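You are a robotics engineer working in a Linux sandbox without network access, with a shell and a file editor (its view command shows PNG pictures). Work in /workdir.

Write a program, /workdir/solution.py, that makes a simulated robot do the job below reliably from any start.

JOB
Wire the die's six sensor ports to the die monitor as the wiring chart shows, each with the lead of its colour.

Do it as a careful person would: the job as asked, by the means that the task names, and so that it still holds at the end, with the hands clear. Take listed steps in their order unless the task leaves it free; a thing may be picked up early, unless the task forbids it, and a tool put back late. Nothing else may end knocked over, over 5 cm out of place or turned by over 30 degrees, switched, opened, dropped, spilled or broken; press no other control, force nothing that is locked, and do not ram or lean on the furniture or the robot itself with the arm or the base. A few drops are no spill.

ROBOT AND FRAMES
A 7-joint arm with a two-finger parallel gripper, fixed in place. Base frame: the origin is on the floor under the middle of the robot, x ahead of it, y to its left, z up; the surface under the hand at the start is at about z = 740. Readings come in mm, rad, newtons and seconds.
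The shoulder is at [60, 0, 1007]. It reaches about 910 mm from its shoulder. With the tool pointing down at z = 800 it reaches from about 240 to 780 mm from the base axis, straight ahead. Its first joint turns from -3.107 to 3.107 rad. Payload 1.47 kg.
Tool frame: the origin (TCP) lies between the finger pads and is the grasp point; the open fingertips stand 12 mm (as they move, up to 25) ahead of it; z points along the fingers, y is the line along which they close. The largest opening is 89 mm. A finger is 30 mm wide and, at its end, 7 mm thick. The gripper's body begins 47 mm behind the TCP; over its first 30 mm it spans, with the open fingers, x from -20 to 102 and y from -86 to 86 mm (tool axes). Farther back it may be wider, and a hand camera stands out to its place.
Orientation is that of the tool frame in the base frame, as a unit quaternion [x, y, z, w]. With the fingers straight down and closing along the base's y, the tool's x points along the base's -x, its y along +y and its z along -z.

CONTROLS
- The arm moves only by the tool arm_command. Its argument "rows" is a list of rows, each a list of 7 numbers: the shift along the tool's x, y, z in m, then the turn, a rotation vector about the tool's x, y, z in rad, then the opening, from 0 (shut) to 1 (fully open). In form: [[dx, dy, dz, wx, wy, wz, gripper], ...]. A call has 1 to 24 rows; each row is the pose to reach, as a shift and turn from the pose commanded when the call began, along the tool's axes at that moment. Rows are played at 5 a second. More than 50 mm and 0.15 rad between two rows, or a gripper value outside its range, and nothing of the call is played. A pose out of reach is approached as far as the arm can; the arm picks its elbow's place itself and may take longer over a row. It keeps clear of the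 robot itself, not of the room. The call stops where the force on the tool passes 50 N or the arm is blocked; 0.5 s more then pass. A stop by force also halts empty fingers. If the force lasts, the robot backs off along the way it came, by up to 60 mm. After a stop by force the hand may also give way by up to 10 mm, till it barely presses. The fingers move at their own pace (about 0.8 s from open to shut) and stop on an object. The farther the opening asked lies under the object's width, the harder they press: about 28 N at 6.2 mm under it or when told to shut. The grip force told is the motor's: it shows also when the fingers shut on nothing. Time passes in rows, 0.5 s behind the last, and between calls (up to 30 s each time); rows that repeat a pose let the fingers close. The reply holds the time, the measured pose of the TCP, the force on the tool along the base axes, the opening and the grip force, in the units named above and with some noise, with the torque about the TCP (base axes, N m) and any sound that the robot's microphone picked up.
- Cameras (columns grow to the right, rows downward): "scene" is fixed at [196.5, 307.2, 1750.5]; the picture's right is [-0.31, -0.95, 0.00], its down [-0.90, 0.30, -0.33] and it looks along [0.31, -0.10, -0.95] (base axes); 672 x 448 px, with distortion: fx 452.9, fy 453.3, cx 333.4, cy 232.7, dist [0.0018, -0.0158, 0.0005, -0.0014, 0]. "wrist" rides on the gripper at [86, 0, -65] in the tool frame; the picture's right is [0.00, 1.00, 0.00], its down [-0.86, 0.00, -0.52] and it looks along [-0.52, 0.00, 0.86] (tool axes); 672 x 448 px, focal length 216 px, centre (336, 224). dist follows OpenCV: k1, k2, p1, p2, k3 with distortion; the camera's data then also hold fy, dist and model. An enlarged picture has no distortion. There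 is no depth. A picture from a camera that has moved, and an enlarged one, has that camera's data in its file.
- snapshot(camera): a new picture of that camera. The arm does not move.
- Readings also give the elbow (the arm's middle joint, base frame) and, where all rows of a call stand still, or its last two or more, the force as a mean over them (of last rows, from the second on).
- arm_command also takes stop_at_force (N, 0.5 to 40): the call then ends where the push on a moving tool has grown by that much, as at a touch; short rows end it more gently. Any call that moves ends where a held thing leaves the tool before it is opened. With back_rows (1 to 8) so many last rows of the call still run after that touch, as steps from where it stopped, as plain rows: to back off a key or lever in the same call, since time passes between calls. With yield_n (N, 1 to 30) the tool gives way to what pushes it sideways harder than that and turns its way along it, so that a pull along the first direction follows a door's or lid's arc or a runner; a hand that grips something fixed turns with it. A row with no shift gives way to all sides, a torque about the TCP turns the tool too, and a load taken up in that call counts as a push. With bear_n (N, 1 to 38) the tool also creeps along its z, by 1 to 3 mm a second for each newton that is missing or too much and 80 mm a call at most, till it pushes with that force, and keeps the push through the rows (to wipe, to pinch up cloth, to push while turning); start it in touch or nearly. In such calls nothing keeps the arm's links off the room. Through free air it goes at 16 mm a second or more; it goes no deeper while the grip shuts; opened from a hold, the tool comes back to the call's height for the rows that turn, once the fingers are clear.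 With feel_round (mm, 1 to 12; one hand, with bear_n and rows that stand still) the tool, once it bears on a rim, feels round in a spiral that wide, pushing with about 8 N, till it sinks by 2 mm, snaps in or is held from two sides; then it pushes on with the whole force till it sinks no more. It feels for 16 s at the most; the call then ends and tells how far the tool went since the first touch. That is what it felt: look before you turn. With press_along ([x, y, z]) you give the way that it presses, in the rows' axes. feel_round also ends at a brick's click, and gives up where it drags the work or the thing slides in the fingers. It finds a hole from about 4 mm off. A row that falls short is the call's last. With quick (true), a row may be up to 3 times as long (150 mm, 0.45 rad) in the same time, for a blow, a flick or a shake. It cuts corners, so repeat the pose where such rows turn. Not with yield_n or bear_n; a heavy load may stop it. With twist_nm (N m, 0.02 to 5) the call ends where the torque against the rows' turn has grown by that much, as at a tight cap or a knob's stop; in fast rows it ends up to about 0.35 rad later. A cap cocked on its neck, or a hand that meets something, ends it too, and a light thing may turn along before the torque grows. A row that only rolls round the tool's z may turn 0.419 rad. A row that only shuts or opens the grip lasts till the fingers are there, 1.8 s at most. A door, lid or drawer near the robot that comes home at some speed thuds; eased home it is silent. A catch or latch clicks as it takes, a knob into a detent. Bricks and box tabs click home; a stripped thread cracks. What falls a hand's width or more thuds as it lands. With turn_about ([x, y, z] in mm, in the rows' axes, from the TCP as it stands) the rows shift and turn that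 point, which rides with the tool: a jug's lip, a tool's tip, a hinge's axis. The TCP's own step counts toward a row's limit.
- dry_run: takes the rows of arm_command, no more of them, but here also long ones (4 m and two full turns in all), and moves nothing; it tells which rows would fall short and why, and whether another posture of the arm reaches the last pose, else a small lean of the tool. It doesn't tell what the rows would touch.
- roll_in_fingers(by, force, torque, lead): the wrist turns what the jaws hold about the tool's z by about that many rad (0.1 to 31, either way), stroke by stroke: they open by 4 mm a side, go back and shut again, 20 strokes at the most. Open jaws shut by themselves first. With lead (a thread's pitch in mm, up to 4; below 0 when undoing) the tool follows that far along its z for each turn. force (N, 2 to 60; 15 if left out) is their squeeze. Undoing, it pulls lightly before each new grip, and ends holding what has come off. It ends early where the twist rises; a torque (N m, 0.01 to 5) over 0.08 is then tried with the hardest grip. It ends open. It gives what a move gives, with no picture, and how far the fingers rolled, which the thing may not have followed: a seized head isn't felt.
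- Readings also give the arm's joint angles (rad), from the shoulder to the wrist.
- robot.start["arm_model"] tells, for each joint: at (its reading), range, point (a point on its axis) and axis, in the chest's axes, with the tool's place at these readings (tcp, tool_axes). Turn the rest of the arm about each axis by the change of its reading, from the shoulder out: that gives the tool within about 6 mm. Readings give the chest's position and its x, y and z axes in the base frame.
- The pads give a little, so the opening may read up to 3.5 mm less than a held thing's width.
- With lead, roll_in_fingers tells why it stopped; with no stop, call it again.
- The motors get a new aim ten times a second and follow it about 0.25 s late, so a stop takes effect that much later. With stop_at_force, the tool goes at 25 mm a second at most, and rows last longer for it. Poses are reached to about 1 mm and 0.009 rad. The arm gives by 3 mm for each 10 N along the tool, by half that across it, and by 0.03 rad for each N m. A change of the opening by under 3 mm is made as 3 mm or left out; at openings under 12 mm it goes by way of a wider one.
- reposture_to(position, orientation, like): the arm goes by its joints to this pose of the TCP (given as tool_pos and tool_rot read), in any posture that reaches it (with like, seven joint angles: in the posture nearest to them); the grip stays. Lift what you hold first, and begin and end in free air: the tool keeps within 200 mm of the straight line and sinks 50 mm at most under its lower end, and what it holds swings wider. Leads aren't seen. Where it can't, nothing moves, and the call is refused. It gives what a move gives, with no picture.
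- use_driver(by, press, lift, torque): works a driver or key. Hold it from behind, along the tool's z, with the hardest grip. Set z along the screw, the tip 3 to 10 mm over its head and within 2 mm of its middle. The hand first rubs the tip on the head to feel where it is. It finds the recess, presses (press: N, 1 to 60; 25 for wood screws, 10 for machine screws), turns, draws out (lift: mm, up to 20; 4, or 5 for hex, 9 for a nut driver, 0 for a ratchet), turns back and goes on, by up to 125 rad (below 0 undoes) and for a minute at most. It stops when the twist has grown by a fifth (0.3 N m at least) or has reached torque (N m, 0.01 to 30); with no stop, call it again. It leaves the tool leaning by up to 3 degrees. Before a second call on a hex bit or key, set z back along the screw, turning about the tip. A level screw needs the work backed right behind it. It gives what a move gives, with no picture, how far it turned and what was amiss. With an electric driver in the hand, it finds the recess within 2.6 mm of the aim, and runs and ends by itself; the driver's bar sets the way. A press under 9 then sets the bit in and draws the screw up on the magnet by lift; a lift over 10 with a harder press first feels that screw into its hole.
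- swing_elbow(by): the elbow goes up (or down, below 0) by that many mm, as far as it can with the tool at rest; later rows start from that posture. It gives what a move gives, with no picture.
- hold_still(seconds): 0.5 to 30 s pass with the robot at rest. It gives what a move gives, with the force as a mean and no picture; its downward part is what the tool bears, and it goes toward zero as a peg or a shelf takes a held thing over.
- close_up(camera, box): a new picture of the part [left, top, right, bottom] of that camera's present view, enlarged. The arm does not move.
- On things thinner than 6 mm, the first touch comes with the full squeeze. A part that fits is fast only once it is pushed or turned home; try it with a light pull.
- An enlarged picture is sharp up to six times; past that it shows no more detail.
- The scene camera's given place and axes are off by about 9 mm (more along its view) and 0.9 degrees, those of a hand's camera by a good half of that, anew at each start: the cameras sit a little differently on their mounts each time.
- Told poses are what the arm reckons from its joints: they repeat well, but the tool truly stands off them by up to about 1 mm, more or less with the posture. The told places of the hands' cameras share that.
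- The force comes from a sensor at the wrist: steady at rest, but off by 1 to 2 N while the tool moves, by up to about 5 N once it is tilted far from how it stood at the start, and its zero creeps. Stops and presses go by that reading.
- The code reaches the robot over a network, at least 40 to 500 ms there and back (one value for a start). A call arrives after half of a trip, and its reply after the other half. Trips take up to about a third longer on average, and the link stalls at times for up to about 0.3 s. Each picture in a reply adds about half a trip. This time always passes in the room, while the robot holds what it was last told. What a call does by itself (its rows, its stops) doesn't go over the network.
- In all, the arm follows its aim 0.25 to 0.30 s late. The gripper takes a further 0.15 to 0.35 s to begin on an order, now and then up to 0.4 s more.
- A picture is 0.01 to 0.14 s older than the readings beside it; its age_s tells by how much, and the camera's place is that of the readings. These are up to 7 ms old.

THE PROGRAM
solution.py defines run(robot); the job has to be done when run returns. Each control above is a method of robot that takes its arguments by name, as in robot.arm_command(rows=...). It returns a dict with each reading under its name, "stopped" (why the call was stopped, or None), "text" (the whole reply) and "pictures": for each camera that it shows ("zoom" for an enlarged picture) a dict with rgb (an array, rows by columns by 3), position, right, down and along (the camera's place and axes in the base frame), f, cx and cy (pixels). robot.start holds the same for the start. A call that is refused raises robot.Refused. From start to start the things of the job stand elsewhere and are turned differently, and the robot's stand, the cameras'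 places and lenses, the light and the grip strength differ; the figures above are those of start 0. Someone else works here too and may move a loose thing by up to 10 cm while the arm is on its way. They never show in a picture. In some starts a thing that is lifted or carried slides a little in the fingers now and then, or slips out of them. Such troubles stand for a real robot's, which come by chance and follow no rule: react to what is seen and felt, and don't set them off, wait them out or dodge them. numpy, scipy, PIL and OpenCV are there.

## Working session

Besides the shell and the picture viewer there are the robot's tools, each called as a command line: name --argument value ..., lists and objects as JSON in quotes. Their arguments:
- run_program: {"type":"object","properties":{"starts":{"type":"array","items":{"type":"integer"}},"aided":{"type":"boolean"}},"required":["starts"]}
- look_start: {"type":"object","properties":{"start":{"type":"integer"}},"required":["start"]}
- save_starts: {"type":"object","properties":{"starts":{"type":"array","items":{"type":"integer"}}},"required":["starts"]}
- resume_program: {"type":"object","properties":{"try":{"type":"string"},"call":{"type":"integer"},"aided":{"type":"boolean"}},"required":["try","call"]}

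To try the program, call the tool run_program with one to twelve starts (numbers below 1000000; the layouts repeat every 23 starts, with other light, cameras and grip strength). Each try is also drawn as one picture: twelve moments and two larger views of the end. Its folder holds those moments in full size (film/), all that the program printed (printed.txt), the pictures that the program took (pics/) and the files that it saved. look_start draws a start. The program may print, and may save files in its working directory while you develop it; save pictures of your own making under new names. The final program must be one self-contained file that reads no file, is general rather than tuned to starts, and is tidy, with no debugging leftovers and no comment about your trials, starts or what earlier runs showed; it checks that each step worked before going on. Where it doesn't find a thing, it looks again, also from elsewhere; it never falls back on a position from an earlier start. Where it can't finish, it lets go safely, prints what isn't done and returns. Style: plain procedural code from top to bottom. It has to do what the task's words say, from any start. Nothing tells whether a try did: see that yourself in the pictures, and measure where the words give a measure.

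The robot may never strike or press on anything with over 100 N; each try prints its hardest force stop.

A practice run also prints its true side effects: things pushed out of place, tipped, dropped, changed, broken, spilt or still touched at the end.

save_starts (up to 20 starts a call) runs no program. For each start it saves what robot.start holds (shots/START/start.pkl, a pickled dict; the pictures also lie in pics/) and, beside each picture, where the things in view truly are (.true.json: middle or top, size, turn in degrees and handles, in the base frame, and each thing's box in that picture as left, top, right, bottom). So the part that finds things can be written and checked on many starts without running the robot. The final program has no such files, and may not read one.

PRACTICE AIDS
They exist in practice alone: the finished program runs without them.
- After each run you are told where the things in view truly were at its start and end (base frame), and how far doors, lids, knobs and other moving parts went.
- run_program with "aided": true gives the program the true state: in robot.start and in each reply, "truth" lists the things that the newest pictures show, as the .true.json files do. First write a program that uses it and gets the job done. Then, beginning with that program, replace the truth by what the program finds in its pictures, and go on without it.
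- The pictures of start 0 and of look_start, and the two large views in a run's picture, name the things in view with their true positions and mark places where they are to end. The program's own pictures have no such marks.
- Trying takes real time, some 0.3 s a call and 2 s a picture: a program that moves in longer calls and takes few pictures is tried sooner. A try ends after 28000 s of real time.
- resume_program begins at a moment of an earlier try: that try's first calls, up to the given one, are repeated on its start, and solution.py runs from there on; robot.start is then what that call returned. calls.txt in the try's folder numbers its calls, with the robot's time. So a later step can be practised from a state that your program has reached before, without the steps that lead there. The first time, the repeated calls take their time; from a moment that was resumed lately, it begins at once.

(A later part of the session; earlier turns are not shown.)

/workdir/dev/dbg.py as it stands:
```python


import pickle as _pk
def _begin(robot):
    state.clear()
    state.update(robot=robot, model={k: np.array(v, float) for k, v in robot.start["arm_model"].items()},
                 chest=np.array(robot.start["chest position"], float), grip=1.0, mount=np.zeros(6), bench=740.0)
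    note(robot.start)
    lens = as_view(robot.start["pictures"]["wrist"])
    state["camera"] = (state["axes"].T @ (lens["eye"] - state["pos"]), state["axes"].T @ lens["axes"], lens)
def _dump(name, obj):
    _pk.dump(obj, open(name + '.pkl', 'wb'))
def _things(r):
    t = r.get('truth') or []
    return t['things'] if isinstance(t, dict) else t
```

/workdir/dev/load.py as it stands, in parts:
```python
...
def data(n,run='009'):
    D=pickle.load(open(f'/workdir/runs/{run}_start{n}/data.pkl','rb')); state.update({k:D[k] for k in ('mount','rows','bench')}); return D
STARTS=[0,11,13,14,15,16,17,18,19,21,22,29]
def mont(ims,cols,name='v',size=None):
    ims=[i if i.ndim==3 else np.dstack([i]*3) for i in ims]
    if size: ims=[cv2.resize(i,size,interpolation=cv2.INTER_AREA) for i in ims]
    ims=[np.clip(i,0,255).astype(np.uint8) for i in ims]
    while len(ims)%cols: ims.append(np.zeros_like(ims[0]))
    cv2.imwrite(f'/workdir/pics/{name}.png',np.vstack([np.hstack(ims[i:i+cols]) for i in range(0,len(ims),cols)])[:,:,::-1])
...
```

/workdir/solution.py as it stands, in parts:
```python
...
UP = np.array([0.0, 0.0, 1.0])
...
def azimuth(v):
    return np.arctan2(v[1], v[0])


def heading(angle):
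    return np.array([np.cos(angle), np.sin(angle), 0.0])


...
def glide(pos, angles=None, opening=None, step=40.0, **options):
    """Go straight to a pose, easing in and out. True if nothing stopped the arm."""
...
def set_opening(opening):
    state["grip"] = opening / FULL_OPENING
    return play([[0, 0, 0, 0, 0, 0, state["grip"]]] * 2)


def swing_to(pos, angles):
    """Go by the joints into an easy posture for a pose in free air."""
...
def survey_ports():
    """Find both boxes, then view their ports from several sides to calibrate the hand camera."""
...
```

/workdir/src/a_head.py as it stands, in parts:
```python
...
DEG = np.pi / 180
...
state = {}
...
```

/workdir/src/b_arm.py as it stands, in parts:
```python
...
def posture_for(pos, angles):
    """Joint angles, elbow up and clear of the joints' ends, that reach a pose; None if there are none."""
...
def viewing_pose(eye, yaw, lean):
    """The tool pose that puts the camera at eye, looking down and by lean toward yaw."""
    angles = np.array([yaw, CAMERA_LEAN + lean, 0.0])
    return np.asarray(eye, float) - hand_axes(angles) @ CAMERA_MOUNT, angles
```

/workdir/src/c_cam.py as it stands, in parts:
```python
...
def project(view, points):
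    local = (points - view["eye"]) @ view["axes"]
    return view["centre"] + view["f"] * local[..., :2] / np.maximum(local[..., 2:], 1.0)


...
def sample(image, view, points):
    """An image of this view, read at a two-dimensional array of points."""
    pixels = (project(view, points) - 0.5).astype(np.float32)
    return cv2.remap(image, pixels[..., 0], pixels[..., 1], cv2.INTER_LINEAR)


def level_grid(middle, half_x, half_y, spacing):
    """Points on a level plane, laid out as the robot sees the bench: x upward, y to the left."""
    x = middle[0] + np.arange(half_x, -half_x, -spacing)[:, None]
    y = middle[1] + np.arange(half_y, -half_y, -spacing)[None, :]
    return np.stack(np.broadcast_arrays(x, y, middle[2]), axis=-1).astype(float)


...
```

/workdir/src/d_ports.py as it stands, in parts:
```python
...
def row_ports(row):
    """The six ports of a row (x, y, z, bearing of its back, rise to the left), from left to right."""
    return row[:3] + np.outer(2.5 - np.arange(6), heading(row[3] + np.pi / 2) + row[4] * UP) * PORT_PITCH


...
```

View /workdir/pics/v.png

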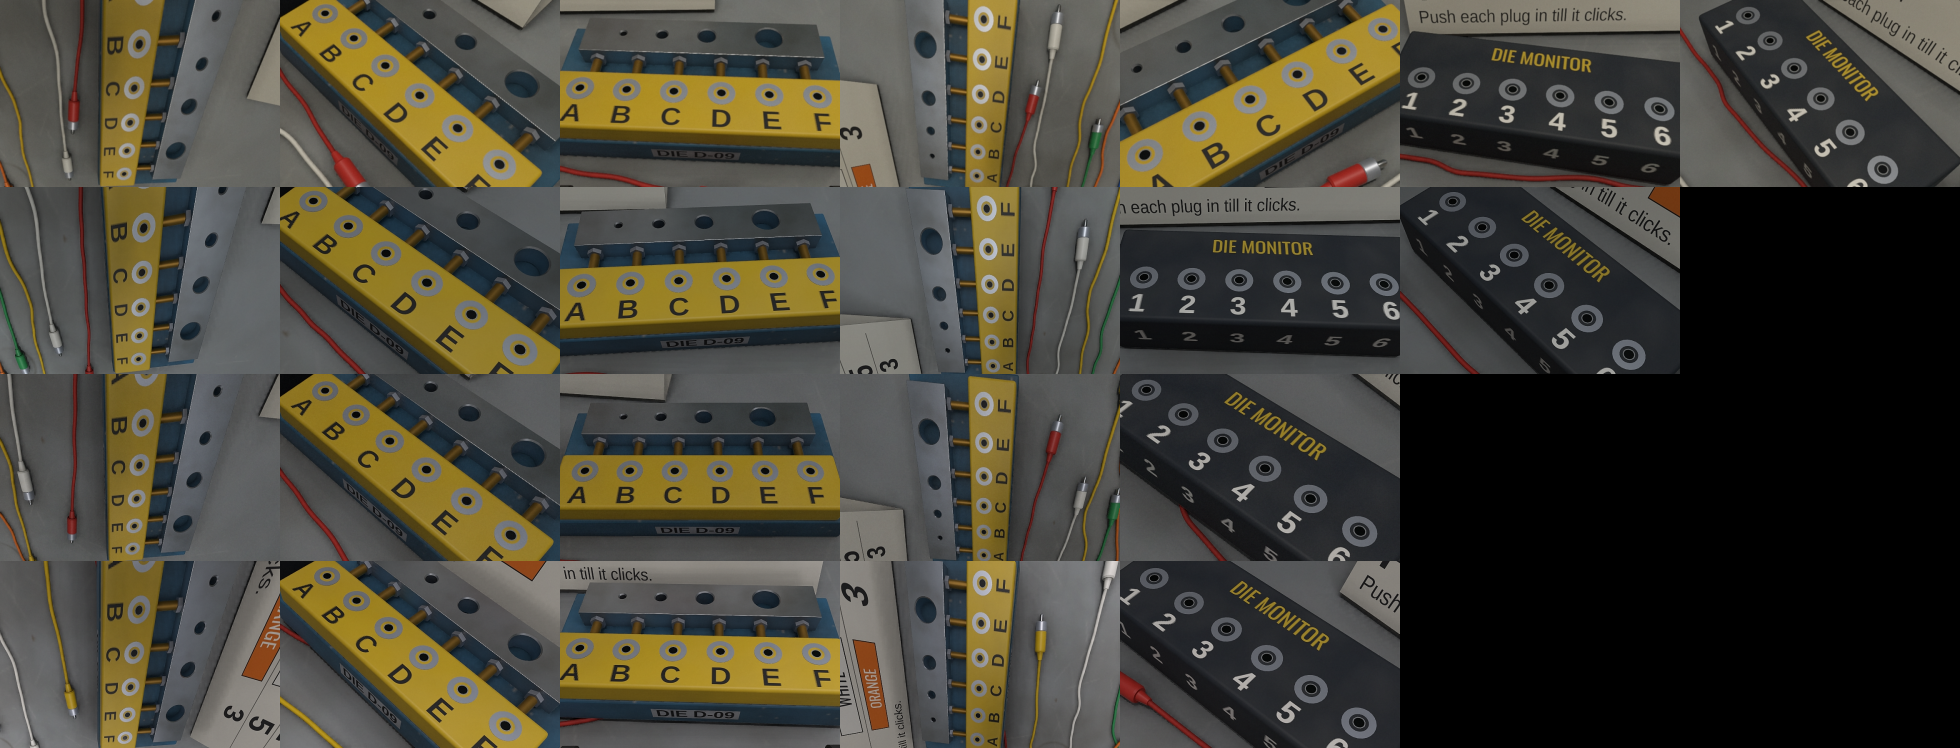

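```bash
cd /workdir && cat > /tmp/a.py <<'E'
exec(open('/workdir/dev/load.py').read())
print(state['model']['range'].T); print(state['model']['point'],state['model']['axis'],state['model']['at'])
for n in (4,6,2,7):
    D=data(n,'012')
    for name, yaw, lean, eye in (("die", -35, 25, (-120, 70, 200)), ("monitor", 0, 30, (-140, 20, 170))):
        for back in (0,40,80):
            p,a=viewing_pose(state["rows"][name][:3] + eye - [back, 0, 0], yaw * DEG, lean * DEG)
            print(n,name,p,posture_for(p,a))
    for name in state['rows']:
      for i in (0,5):
        r=state['rows'][name]; P=row_ports(r)[i]; a=np.array([r[3],65*DEG,0]); 
        for off in ([0,0,0],[-70,0,40],[-120,0,50]):
            p=P+off+[-22,0,40]; print('   ',name,i,p,posture_for(p,a))
E
python3 /tmp/a.py; cat dev/kin.py
```

```text
[[-3.05 -2.02 -3.05 -0.05 -3.05 -1.66 -3.05]
 [ 3.05  2.06  3.05  3.16  3.05  3.11  3.05]]
[[  60.     0.     0. ]
 [  60.     0.     0. ]
 [   3.1   55.4  282. ]
 [  50.7   37.7  295.1]
 [ 371.9  -97.2  251.1]
 [ 371.9  -97.2  251.1]
 [ 441.2 -128.4  154.1]] [[ 0.    0.    1.  ]
 [ 0.7   0.72  0.  ]
 [-0.19  0.19  0.96]
 [ 0.37  0.92 -0.11]
 [ 0.86 -0.39 -0.34]
 [ 0.41  0.91  0.  ]
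 [-0.    0.   -1.  ]] [-0.77 -0.27  0.4   2.17  0.11  1.22  2.72]
4 die [437.41 160.7  882.55] [ 2.44  1.03 -1.54  2.69  0.14  0.38  1.42]
4 die [397.41 160.7  882.55] [ 2.63  1.06 -1.59  2.76  0.17  0.47  1.45]
4 die [357.41 160.7  882.55] [ 2.83  1.09 -1.63  2.82  0.21  0.59  1.49]
4 monitor [426.39 381.52 854.45] [ 2.38  1.17 -1.26  2.43  0.38  0.03  1.15]
4 monitor [386.39 381.52 854.45] [ 2.53  1.18 -1.3   2.49  0.34  0.1   1.25]
4 monitor [346.39 381.52 854.45] [ 2.68  1.18 -1.33  2.53  0.28  0.19  1.35]
    die 0 [530.67 183.9  829.64] [ 0.81  0.64 -0.11  2.55  0.68 -1.13  0.09]
    die 0 [460.67 183.9  869.64] [ 0.91  0.43 -0.02  2.76  0.87 -1.16  0.05]
    die 0 [410.67 183.9  879.64] [ 1.    0.36  0.07  2.86  1.05 -1.2   0.06]
    die 5 [531.03   3.9  830.16] [ 0.02  0.61 -0.    2.74  0.01 -1.35  0.  ]
    die 5 [461.03   3.9  870.16] [ 0.02  0.4   0.    3.01  0.02 -1.41  0.  ]
    die 5 [411.03   3.9  880.16] None
    monitor 0 [520.7  451.09 830.73] [ 2.    1.33 -1.14  2.05  0.49 -0.09  1.01]
    monitor 0 [450.7  451.09 870.73] [ 2.26  1.26 -1.26  2.23  0.38  0.01  1.12]
    monitor 0 [400.7  451.09 880.73] [ 2.44  1.25 -1.32  2.31  0.32  0.1   1.21]
    monitor 5 [538.26 271.95 831.09] [ 1.01  0.69 -0.17  2.37  0.77 -1.    0.02]
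    monitor 5 [468.26 271.95 871.09] [ 1.13  0.5  -0.1   2.55  0.97 -1.04 -0.05]
    monitor 5 [418.26 271.95 881.09] [ 1.21  0.43 -0.02  2.64  1.12 -1.09 -0.07]
6 die [497.   218.58 884.93] [ 2.15  0.93 -1.43  2.39 -0.12  0.44  1.6 ]
6 die [457.   218.58 884.93] [ 2.32  0.94 -1.48  2.48 -0.09  0.49  1.61]
6 die [417.   218.58 884.93] [ 2.49  0.95 -1.53  2.56 -0.05  0.55  1.63]
6 monitor [496.81 453.22 852.78] [ 2.07  1.21 -1.22  2.07  0.17  0.11  1.27]
6 monitor [456.81 453.22 852.78] [ 2.2   1.2  -1.24  2.14  0.15  0.15  1.33]
6 monitor [416.81 453.22 852.78] [ 2.33  1.19 -1.27  2.2   0.12  0.2   1.4 ]
    die 0 [593.92 241.71 832.09] [ 0.99  0.76 -0.25  2.21  0.88 -0.88 -0.03]
    die 0 [523.92 241.71 872.09] [ 1.07  0.55 -0.17  2.42  1.03 -0.96 -0.12]
    die 0 [473.92 241.71 882.09] [ 1.11  0.47 -0.08  2.53  1.14 -1.04 -0.13]
    die 5 [586.95  61.84 832.49] [ 0.31  0.63 -0.05  2.55  0.28 -1.16  0.05]
    die 5 [516.95  61.84 872.49] [ 0.35  0.41 -0.02  2.82  0.36 -1.21  0.04]
    die 5 [466.95  61.84 882.49] [ 0.39  0.32  0.02  2.98  0.43 -1.28  0.06]
    monitor 0 [595.37 523.1  829.59] [ 1.7   1.4  -1.16  1.57  0.09  0.15  1.35]
    monitor 0 [525.37 523.1  869.59] [ 1.94  1.28 -1.22  1.78  0.07  0.19  1.35]
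    monitor 0 [475.37 523.1  879.59] [ 2.09  1.25 -1.26  1.89  0.05  0.23  1.39]
    monitor 5 [604.45 343.33 828.9 ] [ 1.33  0.95 -0.53  1.96  1.04 -0.62 -0.03]
    monitor 5 [534.45 343.33 868.9 ] [ 1.4   0.73 -0.43  2.13  1.2  -0.74 -0.21]
    monitor 5 [484.45 343.33 878.9 ] [ 1.37  0.62 -0.26  2.22  1.28 -0.88 -0.28]
2 die [462.62  57.21 881.9 ] [ 2.22  1.   -1.49  2.85  0.49  0.04  1.  ]
2 die [422.62  57.21 881.9 ] [ 2.45  1.05 -1.54  2.95  0.54  0.14  1.03]
2 die [382.62  57.21 881.9 ] [ 2.72  1.14 -1.57  3.05  0.6   0.3   1.08]
2 monitor [461.97 284.75 853.13] [ 1.53  0.59 -0.42  2.44  1.23 -0.8  -0.07]
2 monitor [421.97 284.75 853.13] [ 1.61  0.56 -0.39  2.5   1.33 -0.84 -0.08]
2 monitor [381.97 284.75 853.13] [ 2.04  0.64 -0.67  2.54  1.52 -0.68 -0.05]
    die 0 [550.63  80.24 829.13] [ 0.29  0.62 -0.03  2.66  0.19 -1.27  0.05]
    die 0 [480.63  80.24 869.13] [ 0.35  0.41 -0.    2.92  0.27 -1.31  0.06]
    die 0 [430.63  80.24 879.13] None
    die 5 [561.48 -99.43 829.38] [-0.5   0.64  0.08  2.58 -0.47 -1.18 -0.08]
    die 5 [491.48 -99.43 869.38] [-0.57  0.42  0.01  2.83 -0.59 -1.22 -0.07]
    die 5 [441.48 -99.43 879.38] [-0.64  0.34 -0.06  2.97 -0.72 -1.28 -0.11]
    monitor 0 [567.73 354.71 829.92] [ 1.86  1.27 -1.07  2.13  0.71 -0.2   0.77]
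    monitor 0 [497.73 354.71 869.92] [ 2.17  1.21 -1.22  2.35  0.58 -0.1   0.92]
    monitor 0 [447.73 354.71 879.92] [ 2.38  1.22 -1.29  2.47  0.52 -0.01  1.03]
    monitor 5 [562.41 174.79 829.27] [ 0.77  0.67 -0.13  2.47  0.66 -1.07  0.06]
    monitor 5 [492.41 174.79 869.27] [ 0.85  0.46 -0.05  2.69  0.83 -1.12  0.02]
    monitor 5 [442.41 174.79 879.27] [ 0.93  0.38  0.03  2.81  0.97 -1.17  0.03]
7 die [457.98 107.22 882.02] [ 2.32  1.04 -1.52  2.77  0.31  0.2   1.21]
7 die [417.98 107.22 882.02] [ 2.53  1.08 -1.57  2.86  0.34  0.29  1.24]
7 die [377.98 107.22 882.02] [ 2.76  1.13 -1.61  2.94  0.37  0.42  1.29]
7 monitor [410.66 335.37 853.02] [ 2.47  1.14 -1.24  2.58  0.56 -0.06  1.01]
7 monitor [370.66 335.37 853.02] [ 2.64  1.17 -1.29  2.65  0.49  0.04  1.15]
7 monitor [330.66 335.37 853.02] [ 2.82  1.18 -1.32  2.69  0.41  0.16  1.28]
    die 0 [557.14 130.23 829.27] [ 0.64  0.64 -0.1   2.55  0.58 -1.14  0.08]
    die 0 [487.14 130.23 869.27] [ 0.71  0.43 -0.02  2.78  0.74 -1.18  0.06]
    die 0 [437.14 130.23 879.27] [ 0.79  0.35  0.06  2.91  0.88 -1.23  0.09]
    die 5 [545.7  -49.4  829.49] [-0.15  0.62  0.01  2.69 -0.07 -1.3  -0.02]
    die 5 [475.7  -49.4  869.49] [-0.19  0.4  -0.    2.96 -0.12 -1.35 -0.03]
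    die 5 [425.7  -49.4  879.49] None
    monitor 0 [511.42 405.34 829.55] [ 2.06  1.32 -1.15  2.18  0.54 -0.1   1.01]
    monitor 0 [441.42 405.34 869.55] [ 2.35  1.26 -1.28  2.35  0.42  0.02  1.13]
    monitor 0 [391.42 405.34 879.55] [ 2.54  1.25 -1.34  2.43  0.35  0.13  1.23]
    monitor 5 [516.09 225.4  829.41] [ 0.95  0.66 -0.12  2.5   0.8  -1.09  0.07]
    monitor 5 [446.09 225.4  869.41] [ 1.07  0.46 -0.03  2.68  1.01 -1.12  0.01]
    monitor 5 [396.09 225.4  879.41] [ 1.15  0.39  0.06  2.77  1.18 -1.16  0.  ]
import numpy as np, pickle
from scipy.spatial.transform import Rotation as Rot
from scipy.optimize import least_squares
M=pickle.load(open('/workdir/shots/0/start.pkl','rb'))['arm_model']
def fk(q,m=M):
    R=np.eye(3); t=np.array([0,0,1007.]); pts=[]
    for a,p,ax,qq in zip(m['at'],m['point'],m['axis'],q):
        p=np.array(p); ax=np.array(ax)/np.linalg.norm(ax); pts.append(R@p+t)
        r=Rot.from_rotvec(ax*(qq-a)).as_matrix(); t=t+R@(p-r@p); R=R@r
    return R@np.array(m['tcp'])+t, R@np.array(m['tool_axes']).T, np.array(pts)
def ik(p,R,q0,w=0.02):
    lo,hi=np.array(M['range']).T
    def f(q):
        P,Q,_=fk(q); return np.r_[(P-p)/10,Rot.from_matrix(Q@R.T).as_rotvec()*30,w*(q-q0)]
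    s=least_squares(f,np.clip(q0,lo+.01,hi-.01),bounds=(lo,hi)); return s.x,np.linalg.norm(s.fun[:6])
if __name__=='__main__':
    np.set_printoptions(precision=2,suppress=True)
    from base import frame
    print(fk(np.zeros(7)))
    print(fk([-1.778, -1.159, 1.639, 1.463, 1.15, 1.553, 3.061])[0])
    q0=np.array([0,0,0,2,0,1.2,0.])
    for name,p,z,x in [('look',[450,150,1000],[.52,0,-.86],[1,0,0]),('ins far',[740,350,815],[.97,0,-.26],[0,0,1]),('ins far',[700,-100,815],[.97,0,-.26],[0,0,1]),('ins near',[540,0,815],[.97,0,-.26],[0,0,1]),('ins near0',[540,0,815],[1,0,0],[0,0,1]),('ins near',[560,400,815],[.97,0,-.26],[0,0,1]),
      ('pick',[260,-30,765],[0,-.26,-.97],[0,1,0]),('pick',[260,490,765],[0,.26,-.97],[0,-1,0]),('pick',[700,507,765],[0,.26,-.97],[0,-1,0]),('pick',[642,642,765],[0,.26,-.97],[0,-1,0]),('pick',[642,642,765],[0,.5,-.87],[0,-1,0]),('pick',[373,676,765],[0,.26,-.97],[0,-1,0]),('pick',[731,282,765],[.26,0,-.97],[-1,0,0])]:
        q,e=ik(np.array(p),frame(z,x),q0); print(name,p,q,round(e,3),fk(q)[2][3],fk(q)[2][5])
```

```bash
cd /workdir && cat > dev/exp4.py <<'E'
def run(robot):
    np.set_printoptions(precision=2, suppress=True, linewidth=200)
    _begin(robot)
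    r0=robot.reposture_to
    class R:
        Refused=robot.Refused
        def __getattr__(s,k): return getattr(robot,k)
        def reposture_to(s,**k):
            try: return r0(**k)
            except robot.Refused as e: print('REF',np.round(k['position']),str(e)[:230]); raise
    state['robot']=R()
    print(survey_ports())
    set_opening(15)
    mid=np.mean([r[:3] for r in state['rows'].values()],axis=0)
    for name,i,p,yaw in (('die',5,[mid[0]-300,mid[1]-250],90),('die',0,[mid[0]-300,mid[1]-200],90),('monitor',0,[mid[0]-300,mid[1]+200],-35),('monitor',5,[mid[0]-200,mid[1]+300],-70),('monitor',0,[mid[0]-250,mid[1]+300],-90)):
        ok=swing_to(np.r_[p,870],np.array([yaw*DEG,-25*DEG,0])); print('pick',name,i,ok,state['reply']['joint angles'])
        r=state['rows'][name]; P=row_ports(r)[i]; y=np.clip(azimuth(P-[60,0,0]),r[3]-.4,r[3]+.4); a=np.array([y,65*DEG,0])
        for b,h in ((90,70),(0,30),(70,70)):
            q=P+heading(y)*(-22-b)+UP*(40+h); ok=glide(q,a); print('   ',ok,state['pos']-q,(state['angles']-a)/DEG,state['reply']['joint angles'],state['reply']['stopped'])
        glide(state['pos']+UP*100,[y,.6,0])
E
cat src/*.py dev/dbg.py dev/exp4.py > solution.py
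```

```text
(no output)
```

run_program --starts '[1,7]'

```text
start 1: the program ran to its end; ended at 116 s after 65 calls; force stops 0; side effects: none; picture: runs/013_start1/film.png
truly, at the start (base frame, mm): yellow lead middle [405.0, 170.0, 743.0]; yellow plug middle [386.0, 441.0, 747.0], turned 4.0 degrees; yellow plug middle [424.0, -101.0, 747.0], turned -176.0 degrees; blue lead middle [268.0, 225.0, 743.0]; blue plug middle [271.0, 477.0, 747.0], turned 180.0 degrees; blue plug middle [266.0, -27.0, 747.0], turned -1.0 degrees; red lead middle [509.0, 187.0, 742.0]; red plug middle [474.0, 457.0, 747.0], turned -172.0 degrees; red plug middle [547.0, -82.0, 748.0], turned 33.0 degrees; green lead middle [336.0, 327.0, 744.0]; green plug middle [319.0, 577.0, 747.0], turned -176.0 degrees; green plug middle [315.0, 81.0, 747.0], turned -18.0 degrees; white lead middle [428.0, 320.0, 743.0]; white plug middle [415.0, 571.0, 747.0], turned 3.0 degrees; white plug middle [441.0, 68.0, 747.0], turned -177.0 degrees; orange lead middle [348.0, 216.0, 744.0]
truly, at the end (base frame, mm): yellow lead middle [405.0, 170.0, 743.0]; yellow plug middle [386.0, 441.0, 747.0], turned 4.0 degrees; yellow plug middle [424.0, -101.0, 747.0], turned -176.0 degrees; blue lead middle [268.0, 225.0, 743.0]; blue plug middle [271.0, 477.0, 747.0], turned 180.0 degrees; red lead middle [509.0, 187.0, 742.0]; red plug middle [474.0, 457.0, 747.0], turned -172.0 degrees; red plug middle [547.0, -82.0, 748.0], turned 33.0 degrees; green lead middle [336.0, 327.0, 744.0]; green plug middle [319.0, 577.0, 747.0], turned -176.0 degrees; white lead middle [428.0, 320.0, 743.0]; white plug middle [415.0, 571.0, 747.0], turned 3.0 degrees; white plug middle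 [441.0, 68.0, 747.0], turned -177.0 degrees; orange lead middle [348.0, 216.0, 744.0]; orange plug middle [336.0, 487.0, 747.0], turned -172.0 degrees; die monitor middle [559.0, 385.0, 765.0], turned -88.0 degrees
8. 854.] it found no way there; nothing moved
REF [346. 398. 854.] it found no way there; nothing moved
REF [421.   1. 883.] it found no way there; nothing moved
REF [381.   1. 883.] it found no way there; nothing moved
REF [421. 154. 883.] it found no way there; nothing moved
REF [381. 154. 883.] it found no way there; nothing moved
REF [341. 154. 883.] it found no way there; nothing moved
REF [426. 397. 854.] it found no way there; nothing moved
REF [386. 397. 854.] it found no way there; nothing moved
REF [346. 397. 854.] it found no way there; nothing moved
False
pick die 5 False [0.489, 0.126, -0.07, 2.84, -0.426, -0.817, 0.098]
    True [ 0.48 -0.39 -0.1 ] [ 0.16  0.09 -0.03] [0.723, 0.244, -0.754, 3.159, -0.08, -1.342, 0.164] None
    True [-0.61  0.41 -0.4 ] [-0.33 -0.16  0.27] [0.607, 0.562, -0.634, 2.831, -0.086, -1.295, 0.344] None
    True [-0.62 -0.18  0.2 ] [ 0.09  0.25 -0.13] [0.688, 0.251, -0.721, 3.103, -0.084, -1.297, 0.166] None
pick die 0 True [0.342, -0.796, 0.279, 2.976, -0.197, 1.173, -0.953]
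    True [-0.28  0.07  0.2 ] [-0.09 -0.21  0.14] [-0.236, -0.522, 0.738, 2.901, 2.976, 0.492, -2.651] None
    True [-0.17  0.63  0.8 ] [-0.19  0.46  0.09] [-1.281, -0.283, 1.705, 2.623, 3.06, 0.661, -2.789] None
    True [ 8.39  3.47 -5.  ] [-0.11 -0.1  -0.14] [-0.595, -0.539, 1.115, 2.819, 2.925, 0.565, -2.484] None
pick monitor 0 True [0.874, 0.136, 0.133, 2.217, 0.565, 0.855, 1.225]
    True [-0.07 -0.07  0.1 ] [-0.2  0.  -0. ] [1.129, 0.19, -0.202, 2.29, -2.265, 0.583, 2.62] None
    True [0.57 0.01 0.1 ] [ 0.16  0.14 -0.12] [1.054, 0.504, -0.234, 1.951, -2.391, 0.483, 2.74] None
    True [-0.84  0.37 -0.3 ] [-0.22  0.19  0.12] [1.126, 0.241, -0.223, 2.222, -2.285, 0.552, 2.632] None
pick monitor 5 True [0.852, 0.403, 0.161, 1.904, 0.497, 0.628, 1.841]
    True [ 0.02 -0.56  0.3 ] [ 0.14 -0.16 -0.32] [0.869, -0.169, -0.297, 2.681, -2.84, 0.531, 2.89] None
    True [ 0.26  0.73 -0.1 ] [ 0.04 -0.07  0.41] [0.684, 0.211, -0.122, 2.374, -2.944, 0.579, 3.063] None
    True [-0.95  0.28  0.2 ] [-0.03  0.17 -0.  ] [0.689, -0.099, -0.112, 2.615, -2.866, 0.527, 2.953] None
pick monitor 0 True [0.977, 0.29, 0.164, 2.119, 0.393, 0.367, 2.358]
    True [0.03 0.03 0.7 ] [ 0.    0.13 -0.16] [1.103, 0.187, -0.176, 2.29, -2.272, 0.585, 2.618] None
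    True [ 0.27  0.21 -0.1 ] [-0.06  0.11 -0.25] [1.025, 0.501, -0.199, 1.955, -2.382, 0.497, 2.719] None
    True [-0.14 -1.23 -0.2 ] [ 0.45 -0.15  0.17] [1.077, 0.236, -0.183, 2.222, -2.307, 0.541, 2.637] None

start 7: the program ran to its end; ended at 120 s after 47 calls; force stops 0; side effects: none; picture: runs/013_start7/film.png
truly, at the start (base frame, mm): yellow lead middle [378.0, 126.0, 743.0]; yellow plug middle [385.0, 397.0, 747.0], turned -1.0 degrees; yellow plug middle [372.0, -146.0, 747.0], turned 179.0 degrees; blue lead middle [370.0, 284.0, 744.0]; blue plug middle [356.0, 535.0, 747.0], turned 2.0 degrees; blue plug middle [424.0, 40.0, 747.0], turned -156.0 degrees; red lead middle [475.0, 313.0, 744.0]; red plug middle [515.0, 582.0, 747.0], turned -12.0 degrees; red plug middle [462.0, 44.0, 747.0], turned -168.0 degrees; green lead middle [346.0, 176.0, 743.0]; green plug middle [310.0, 425.0, 747.0], turned -167.0 degrees; green plug middle [362.0, -75.0, 747.0], turned 2.0 degrees; white lead middle [466.0, 256.0, 743.0]; white plug middle [431.0, 503.0, 747.0], turned -173.0 degrees; white plug middle [502.0, 9.0, 747.0], turned 0.0 degrees; orange lead middle [304.0, 229.0, 743.0]
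truly, at the end (base frame, mm): yellow lead middle [378.0, 126.0, 743.0]; yellow plug middle [385.0, 397.0, 747.0], turned -1.0 degrees; yellow plug middle [372.0, -146.0, 747.0], turned 179.0 degrees; blue lead middle [370.0, 284.0, 744.0]; blue plug middle [356.0, 535.0, 747.0], turned 2.0 degrees; blue plug middle [424.0, 40.0, 747.0], turned -156.0 degrees; red lead middle [475.0, 313.0, 744.0]; red plug middle [515.0, 582.0, 747.0], turned -12.0 degrees; red plug middle [462.0, 44.0, 747.0], turned -168.0 degrees; green lead middle [346.0, 176.0, 743.0]; green plug middle [310.0, 425.0, 747.0], turned -167.0 degrees; green plug middle [362.0, -75.0, 747.0], turned 2.0 degrees; white lead middle [466.0, 256.0, 743.0]; white plug middle [431.0, 503.0, 747.0], turned -173.0 degrees; white plug middle [502.0, 9.0, 747.0], turned 0.0 degrees; orange lead middle [304.0, 229.0, 743.0]
REF [461. 104. 883.] it found no way there; nothing moved
REF [421. 104. 883.] it found no way there; nothing moved
REF [381. 104. 883.] it found no way there; nothing moved
REF [415. 334. 854.] it found no way there; nothing moved
REF [375. 334. 854.] it found no way there; nothing moved
REF [335. 334. 854.] it found no way there; nothing moved
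True
pick die 5 False [0.213, 0.066, -0.07, 2.936, -0.709, -0.873, 0.112]
    True [ 0.77  0.16 -0.19] [ 0.24 -0.12  0.39] [0.084, 0.197, -0.195, 3.07, -0.033, -1.255, 0.045] None
    True [ 0.89 -0.53 -0.19] [ 0.18  0.06 -0.11] [0.065, 0.49, -0.175, 2.737, -0.033, -1.215, 0.086] None
    True [-1.34  1.09 -0.19] [-0.23 -0.03 -0.12] [0.093, 0.215, -0.182, 3.014, 0.0, -1.22, 0.04] None
pick die 0 True [0.086, -0.911, 0.291, 3.046, -0.213, 1.108, -1.215]
    True [-0.    0.12  0.93] [ 0.03 -0.01  0.14] [2.122, -0.953, -1.731, 2.95, 0.374, -1.367, -0.958] None
    True [ 0.1  -0.28 -0.87] [-0.08 -0.08 -0.47] [2.358, -1.059, -1.969, 2.621, 0.269, -1.272, -1.007] None
    True [-0.7  -0.15 -0.07] [0.09 0.26 0.2 ] [2.154, -0.951, -1.763, 2.889, 0.358, -1.335, -0.962] None
pick monitor 0 True [1.168, 0.017, -0.255, 2.351, 0.583, 0.881, 1.121]
    True [0.25 0.25 0.69] [-0.23  0.18 -0.11] [1.126, 0.03, -0.251, 2.489, -2.382, 0.609, 2.686] None
    True [-0.31 -0.13 -1.01] [ 0.2   0.24 -0.12] [1.072, 0.368, -0.288, 2.169, -2.55, 0.541, 2.876] None
    True [-0.16 -0.12  0.99] [ 0.19 -0.32  0.  ] [1.124, 0.08, -0.281, 2.419, -2.414, 0.564, 2.704] None
pick monitor 5 True [0.796, 0.295, 0.14, 2.051, 0.562, 0.63, 1.719]
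    True [-0.31  0.09  0.6 ] [ 0.04 -0.17 -0.07] [0.864, -0.353, -0.468, 2.824, -3.012, 0.506, 2.885] None
    True [ 0.23 -0.09 -1.2 ] [-0.07  0.34 -0.11] [1.991, -1.03, -1.742, 2.59, -2.866, 0.815, 1.92] None
    True [0.08 0.42 0.5 ] [-0.11 -0.18 -0.1 ] [1.62, -0.979, -1.447, 2.824, -2.728, 0.735, 1.876] None
pick monitor 0 True [0.969, 0.171, 0.108, 2.269, 0.536, 0.367, 2.176]
    True [0.25 0.35 0.09] [ 0.18 -0.06 -0.31] [1.028, 0.03, -0.155, 2.487, -2.386, 0.6, 2.681] None
    True [ 0.59  0.17 -0.11] [ 0.22 -0.11  0.22] [0.935, 0.356, -0.152, 2.171, -2.543, 0.555, 2.829] None
    True [-0.86  0.08 -0.01] [-0.34 -0.12  0.17] [0.983, 0.08, -0.133, 2.424, -2.4, 0.585, 2.695] None
```

```bash
cd /workdir && cat > /tmp/a.py <<'E'
exec(open('/workdir/dev/load.py').read())
ims=[]
for n in [0,2,3,4,5,6,7,9,10]:
    D=data(n,'012')
    mid=np.mean([r[:3] for r in state['rows'].values()],axis=0)
    g=level_grid([mid[0]-150,mid[1],745],260,520,1.6)
    acc=np.zeros(g.shape[:2]+(3,))
    for k,v in enumerate(D['over']):
        im=sample(v['rgb'],v,g).astype(float); m=sample(np.ones(v['rgb'].shape[:2],np.float32),v,g)>.99
        m&=(g[...,1]<mid[1]) if k==0 else (g[...,1]>=mid[1])
        acc[m]=im[m]
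    im=acc.astype(np.uint8); cv2.putText(im,str(n),(10,30),0,1,(255,255,255),2)
    ims.append(im)
mont(ims,3)
mont([data(n,'012')['chart'][0]['rgb'] for n in (0,4,7,10)],2,'v2')
E
python3 /tmp/a.py
```

```text
(no output)
```

View /workdir/pics/v.png

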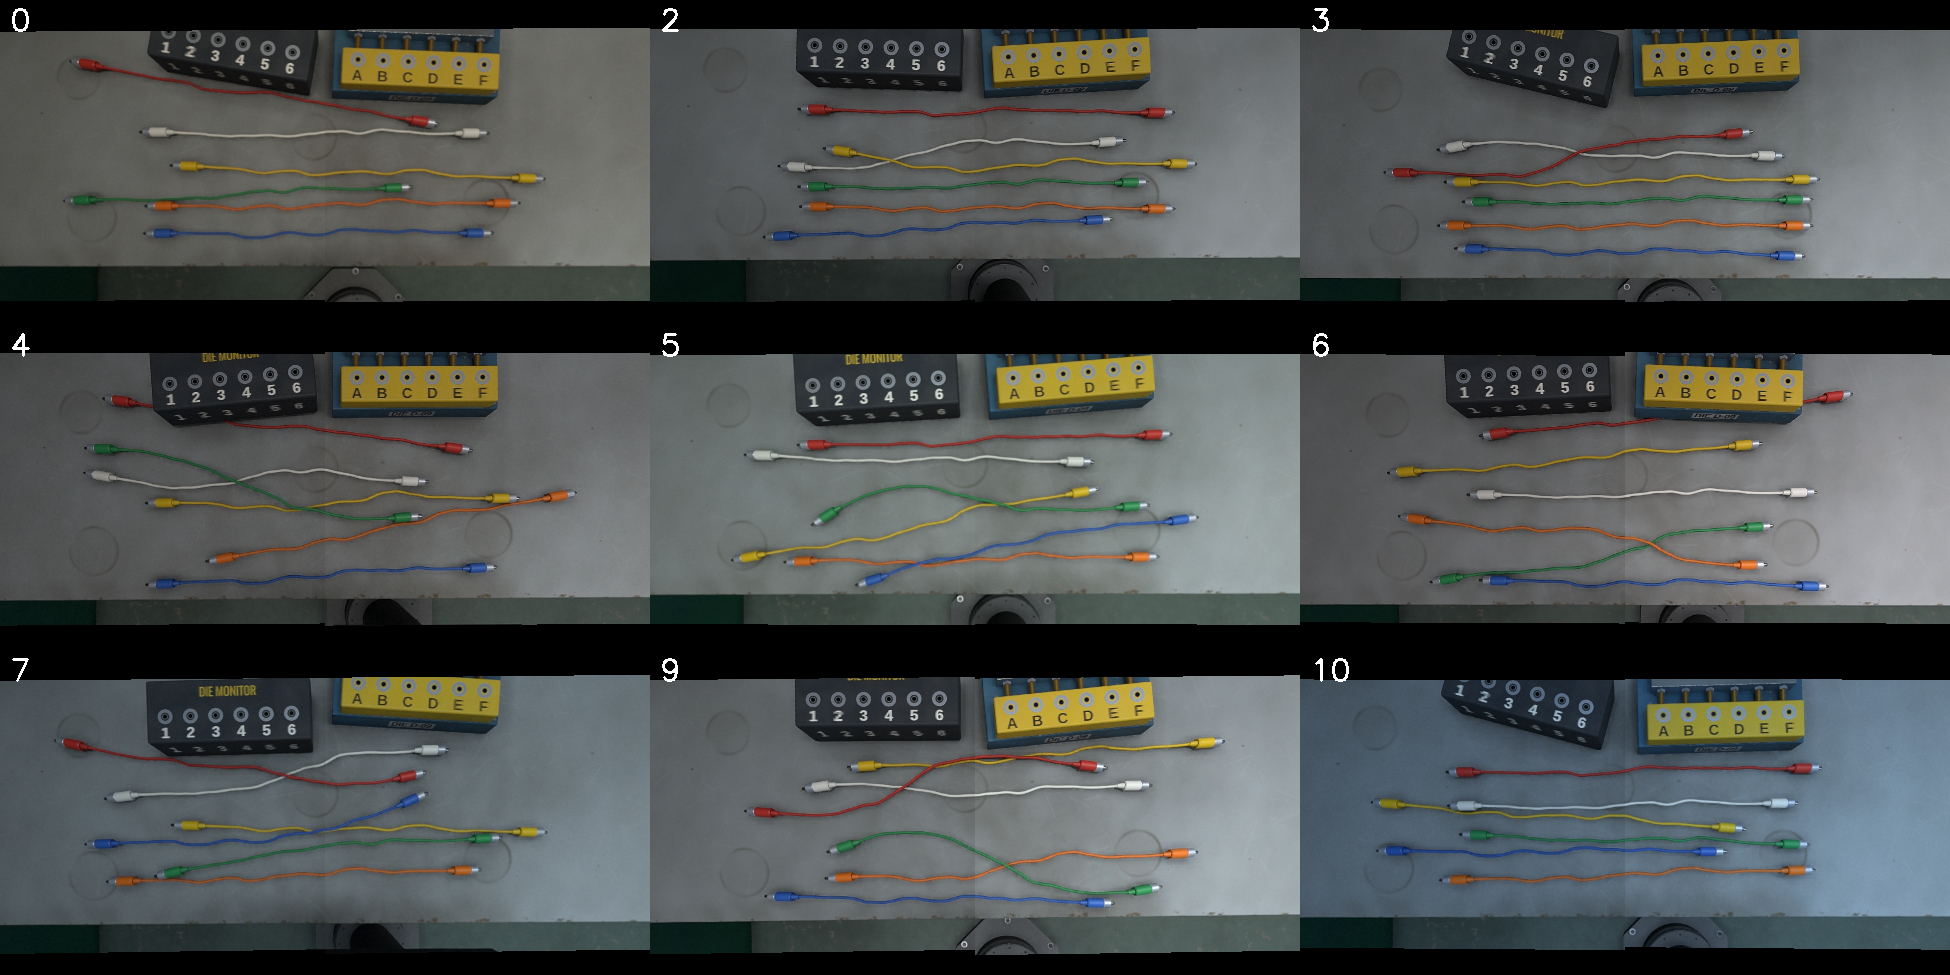

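View /workdir/pics/v2.png

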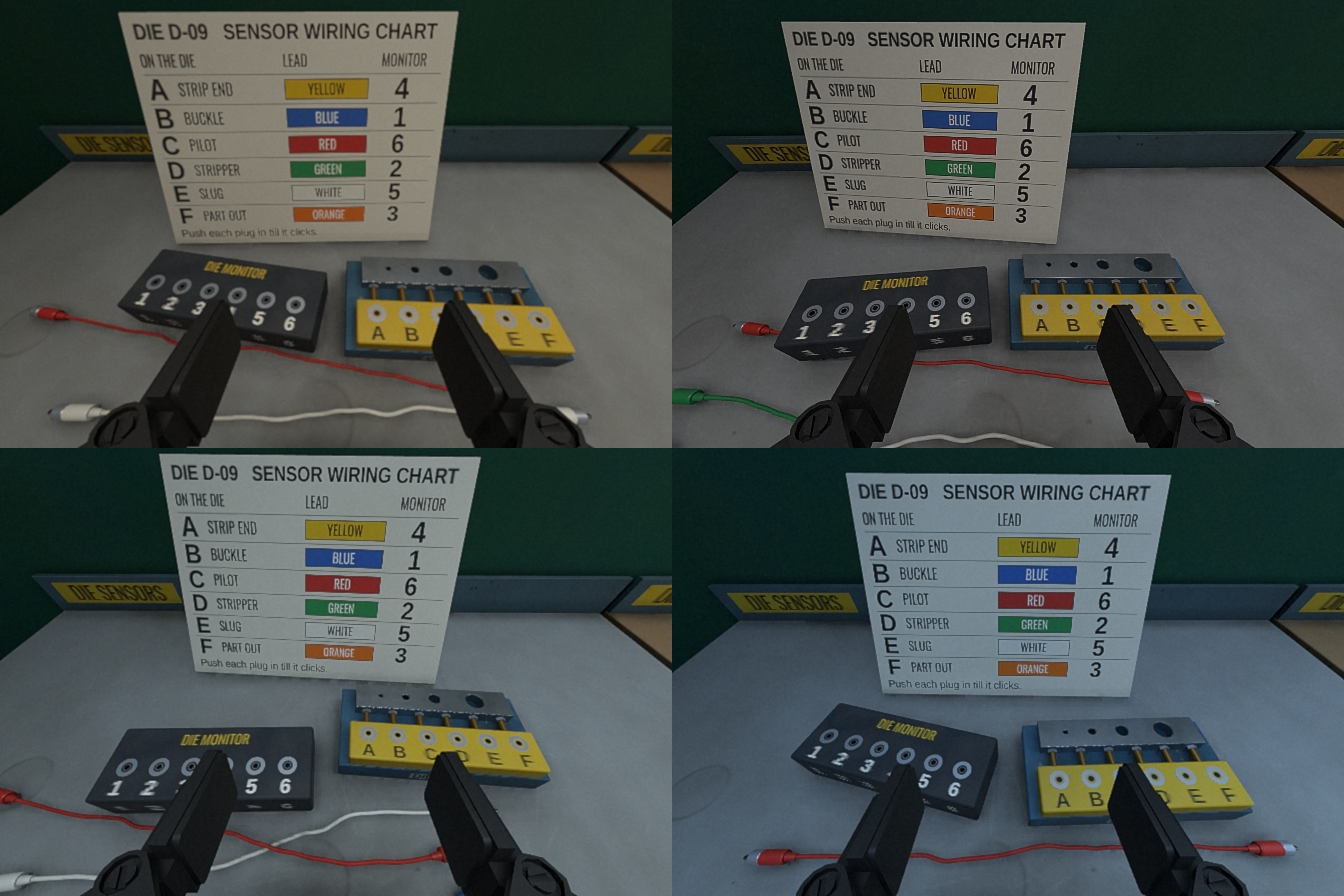

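```bash
cd /workdir && cat > /tmp/a.py <<'E'
exec(open('/workdir/dev/load.py').read())
from collections import defaultdict
S=defaultdict(list)
for run,L in (('012',[0,2,3,4,5,6,7,8,9,10,11]),('009',STARTS)):
  for n in L:
    D=data(n,run)
    vs=D['over'] if run=='012' else [v for w,t in D['over'] for v in t]
    px=np.vstack([v['rgb'].reshape(-1,3)[::17] for v in vs]).astype(float)+4
    grey=np.exp(np.median(np.log(px/px[:,1:2]),axis=0))
    items=[(v,t) for v in vs for t in D['truth']]+[(v,t) for t,d,q in D.get('near',[]) for v in q]
    for v,t in items:
        if not t['name'].endswith('plug') or t['centre'][2]>749: continue
        c=np.array(t['centre']); lead=[l for l in D['truth'] if l['name']==t['name'].replace('plug','lead')][0]
        y=t['yaw']*DEG; d=np.array([-np.sin(y),np.cos(y),0]); d*=np.sign(d@(c-np.array(lead['centre'])))
        p=project(v,c-6*d).astype(int)
        if not(5<p[0]<665 and 5<p[1]<440): continue
        col=np.median(v['rgb'][p[1]-1:p[1]+2,p[0]-1:p[0]+2].reshape(-1,3),axis=0)/grey
        h,s,val=cv2.cvtColor(col[None,None].astype(np.float32),cv2.COLOR_RGB2HSV)[0,0]
        S[t['name']].append([(h+60)%360-60,s,val])
for k,v in S.items(): print(k,len(v),'\n',np.percentile(v,[1,5,50,95,99],axis=0).T)
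for n in (0,4,7,10):
    D=data(n,'012'); v=D['chart'][0]
E
python3 /tmp/a.py
```

```text
yellow plug 124 
 [[ 43.56  44.03  45.37  46.82  48.38]
 [  0.43   0.66   0.78   0.88   0.91]
 [ 83.02  98.25 169.42 225.7  240.6 ]]
blue plug 130 
 [[ 40.76 218.36 220.64 222.74 223.66]
 [  0.03   0.53   0.63   0.75   0.8 ]
 [ 69.5   87.72 149.74 206.94 220.25]]
red plug 124 
 [[  0.72   1.09   2.12   3.34 225.42]
 [  0.06   0.57   0.7    0.78   0.8 ]
 [ 36.88  66.85 141.59 180.8  189.45]]
green plug 136 
 [[134.47 136.48 139.63 143.1  182.87]
 [  0.03   0.42   0.55   0.7    0.78]
 [ 49.7   61.25 113.   161.25 167.3 ]]
white plug 152 
 [[ 20.96  23.21  30.57  83.68 196.43]
 [  0.02   0.03   0.06   0.07   0.08]
 [ 48.89  80.19 169.11 227.   242.57]]
```

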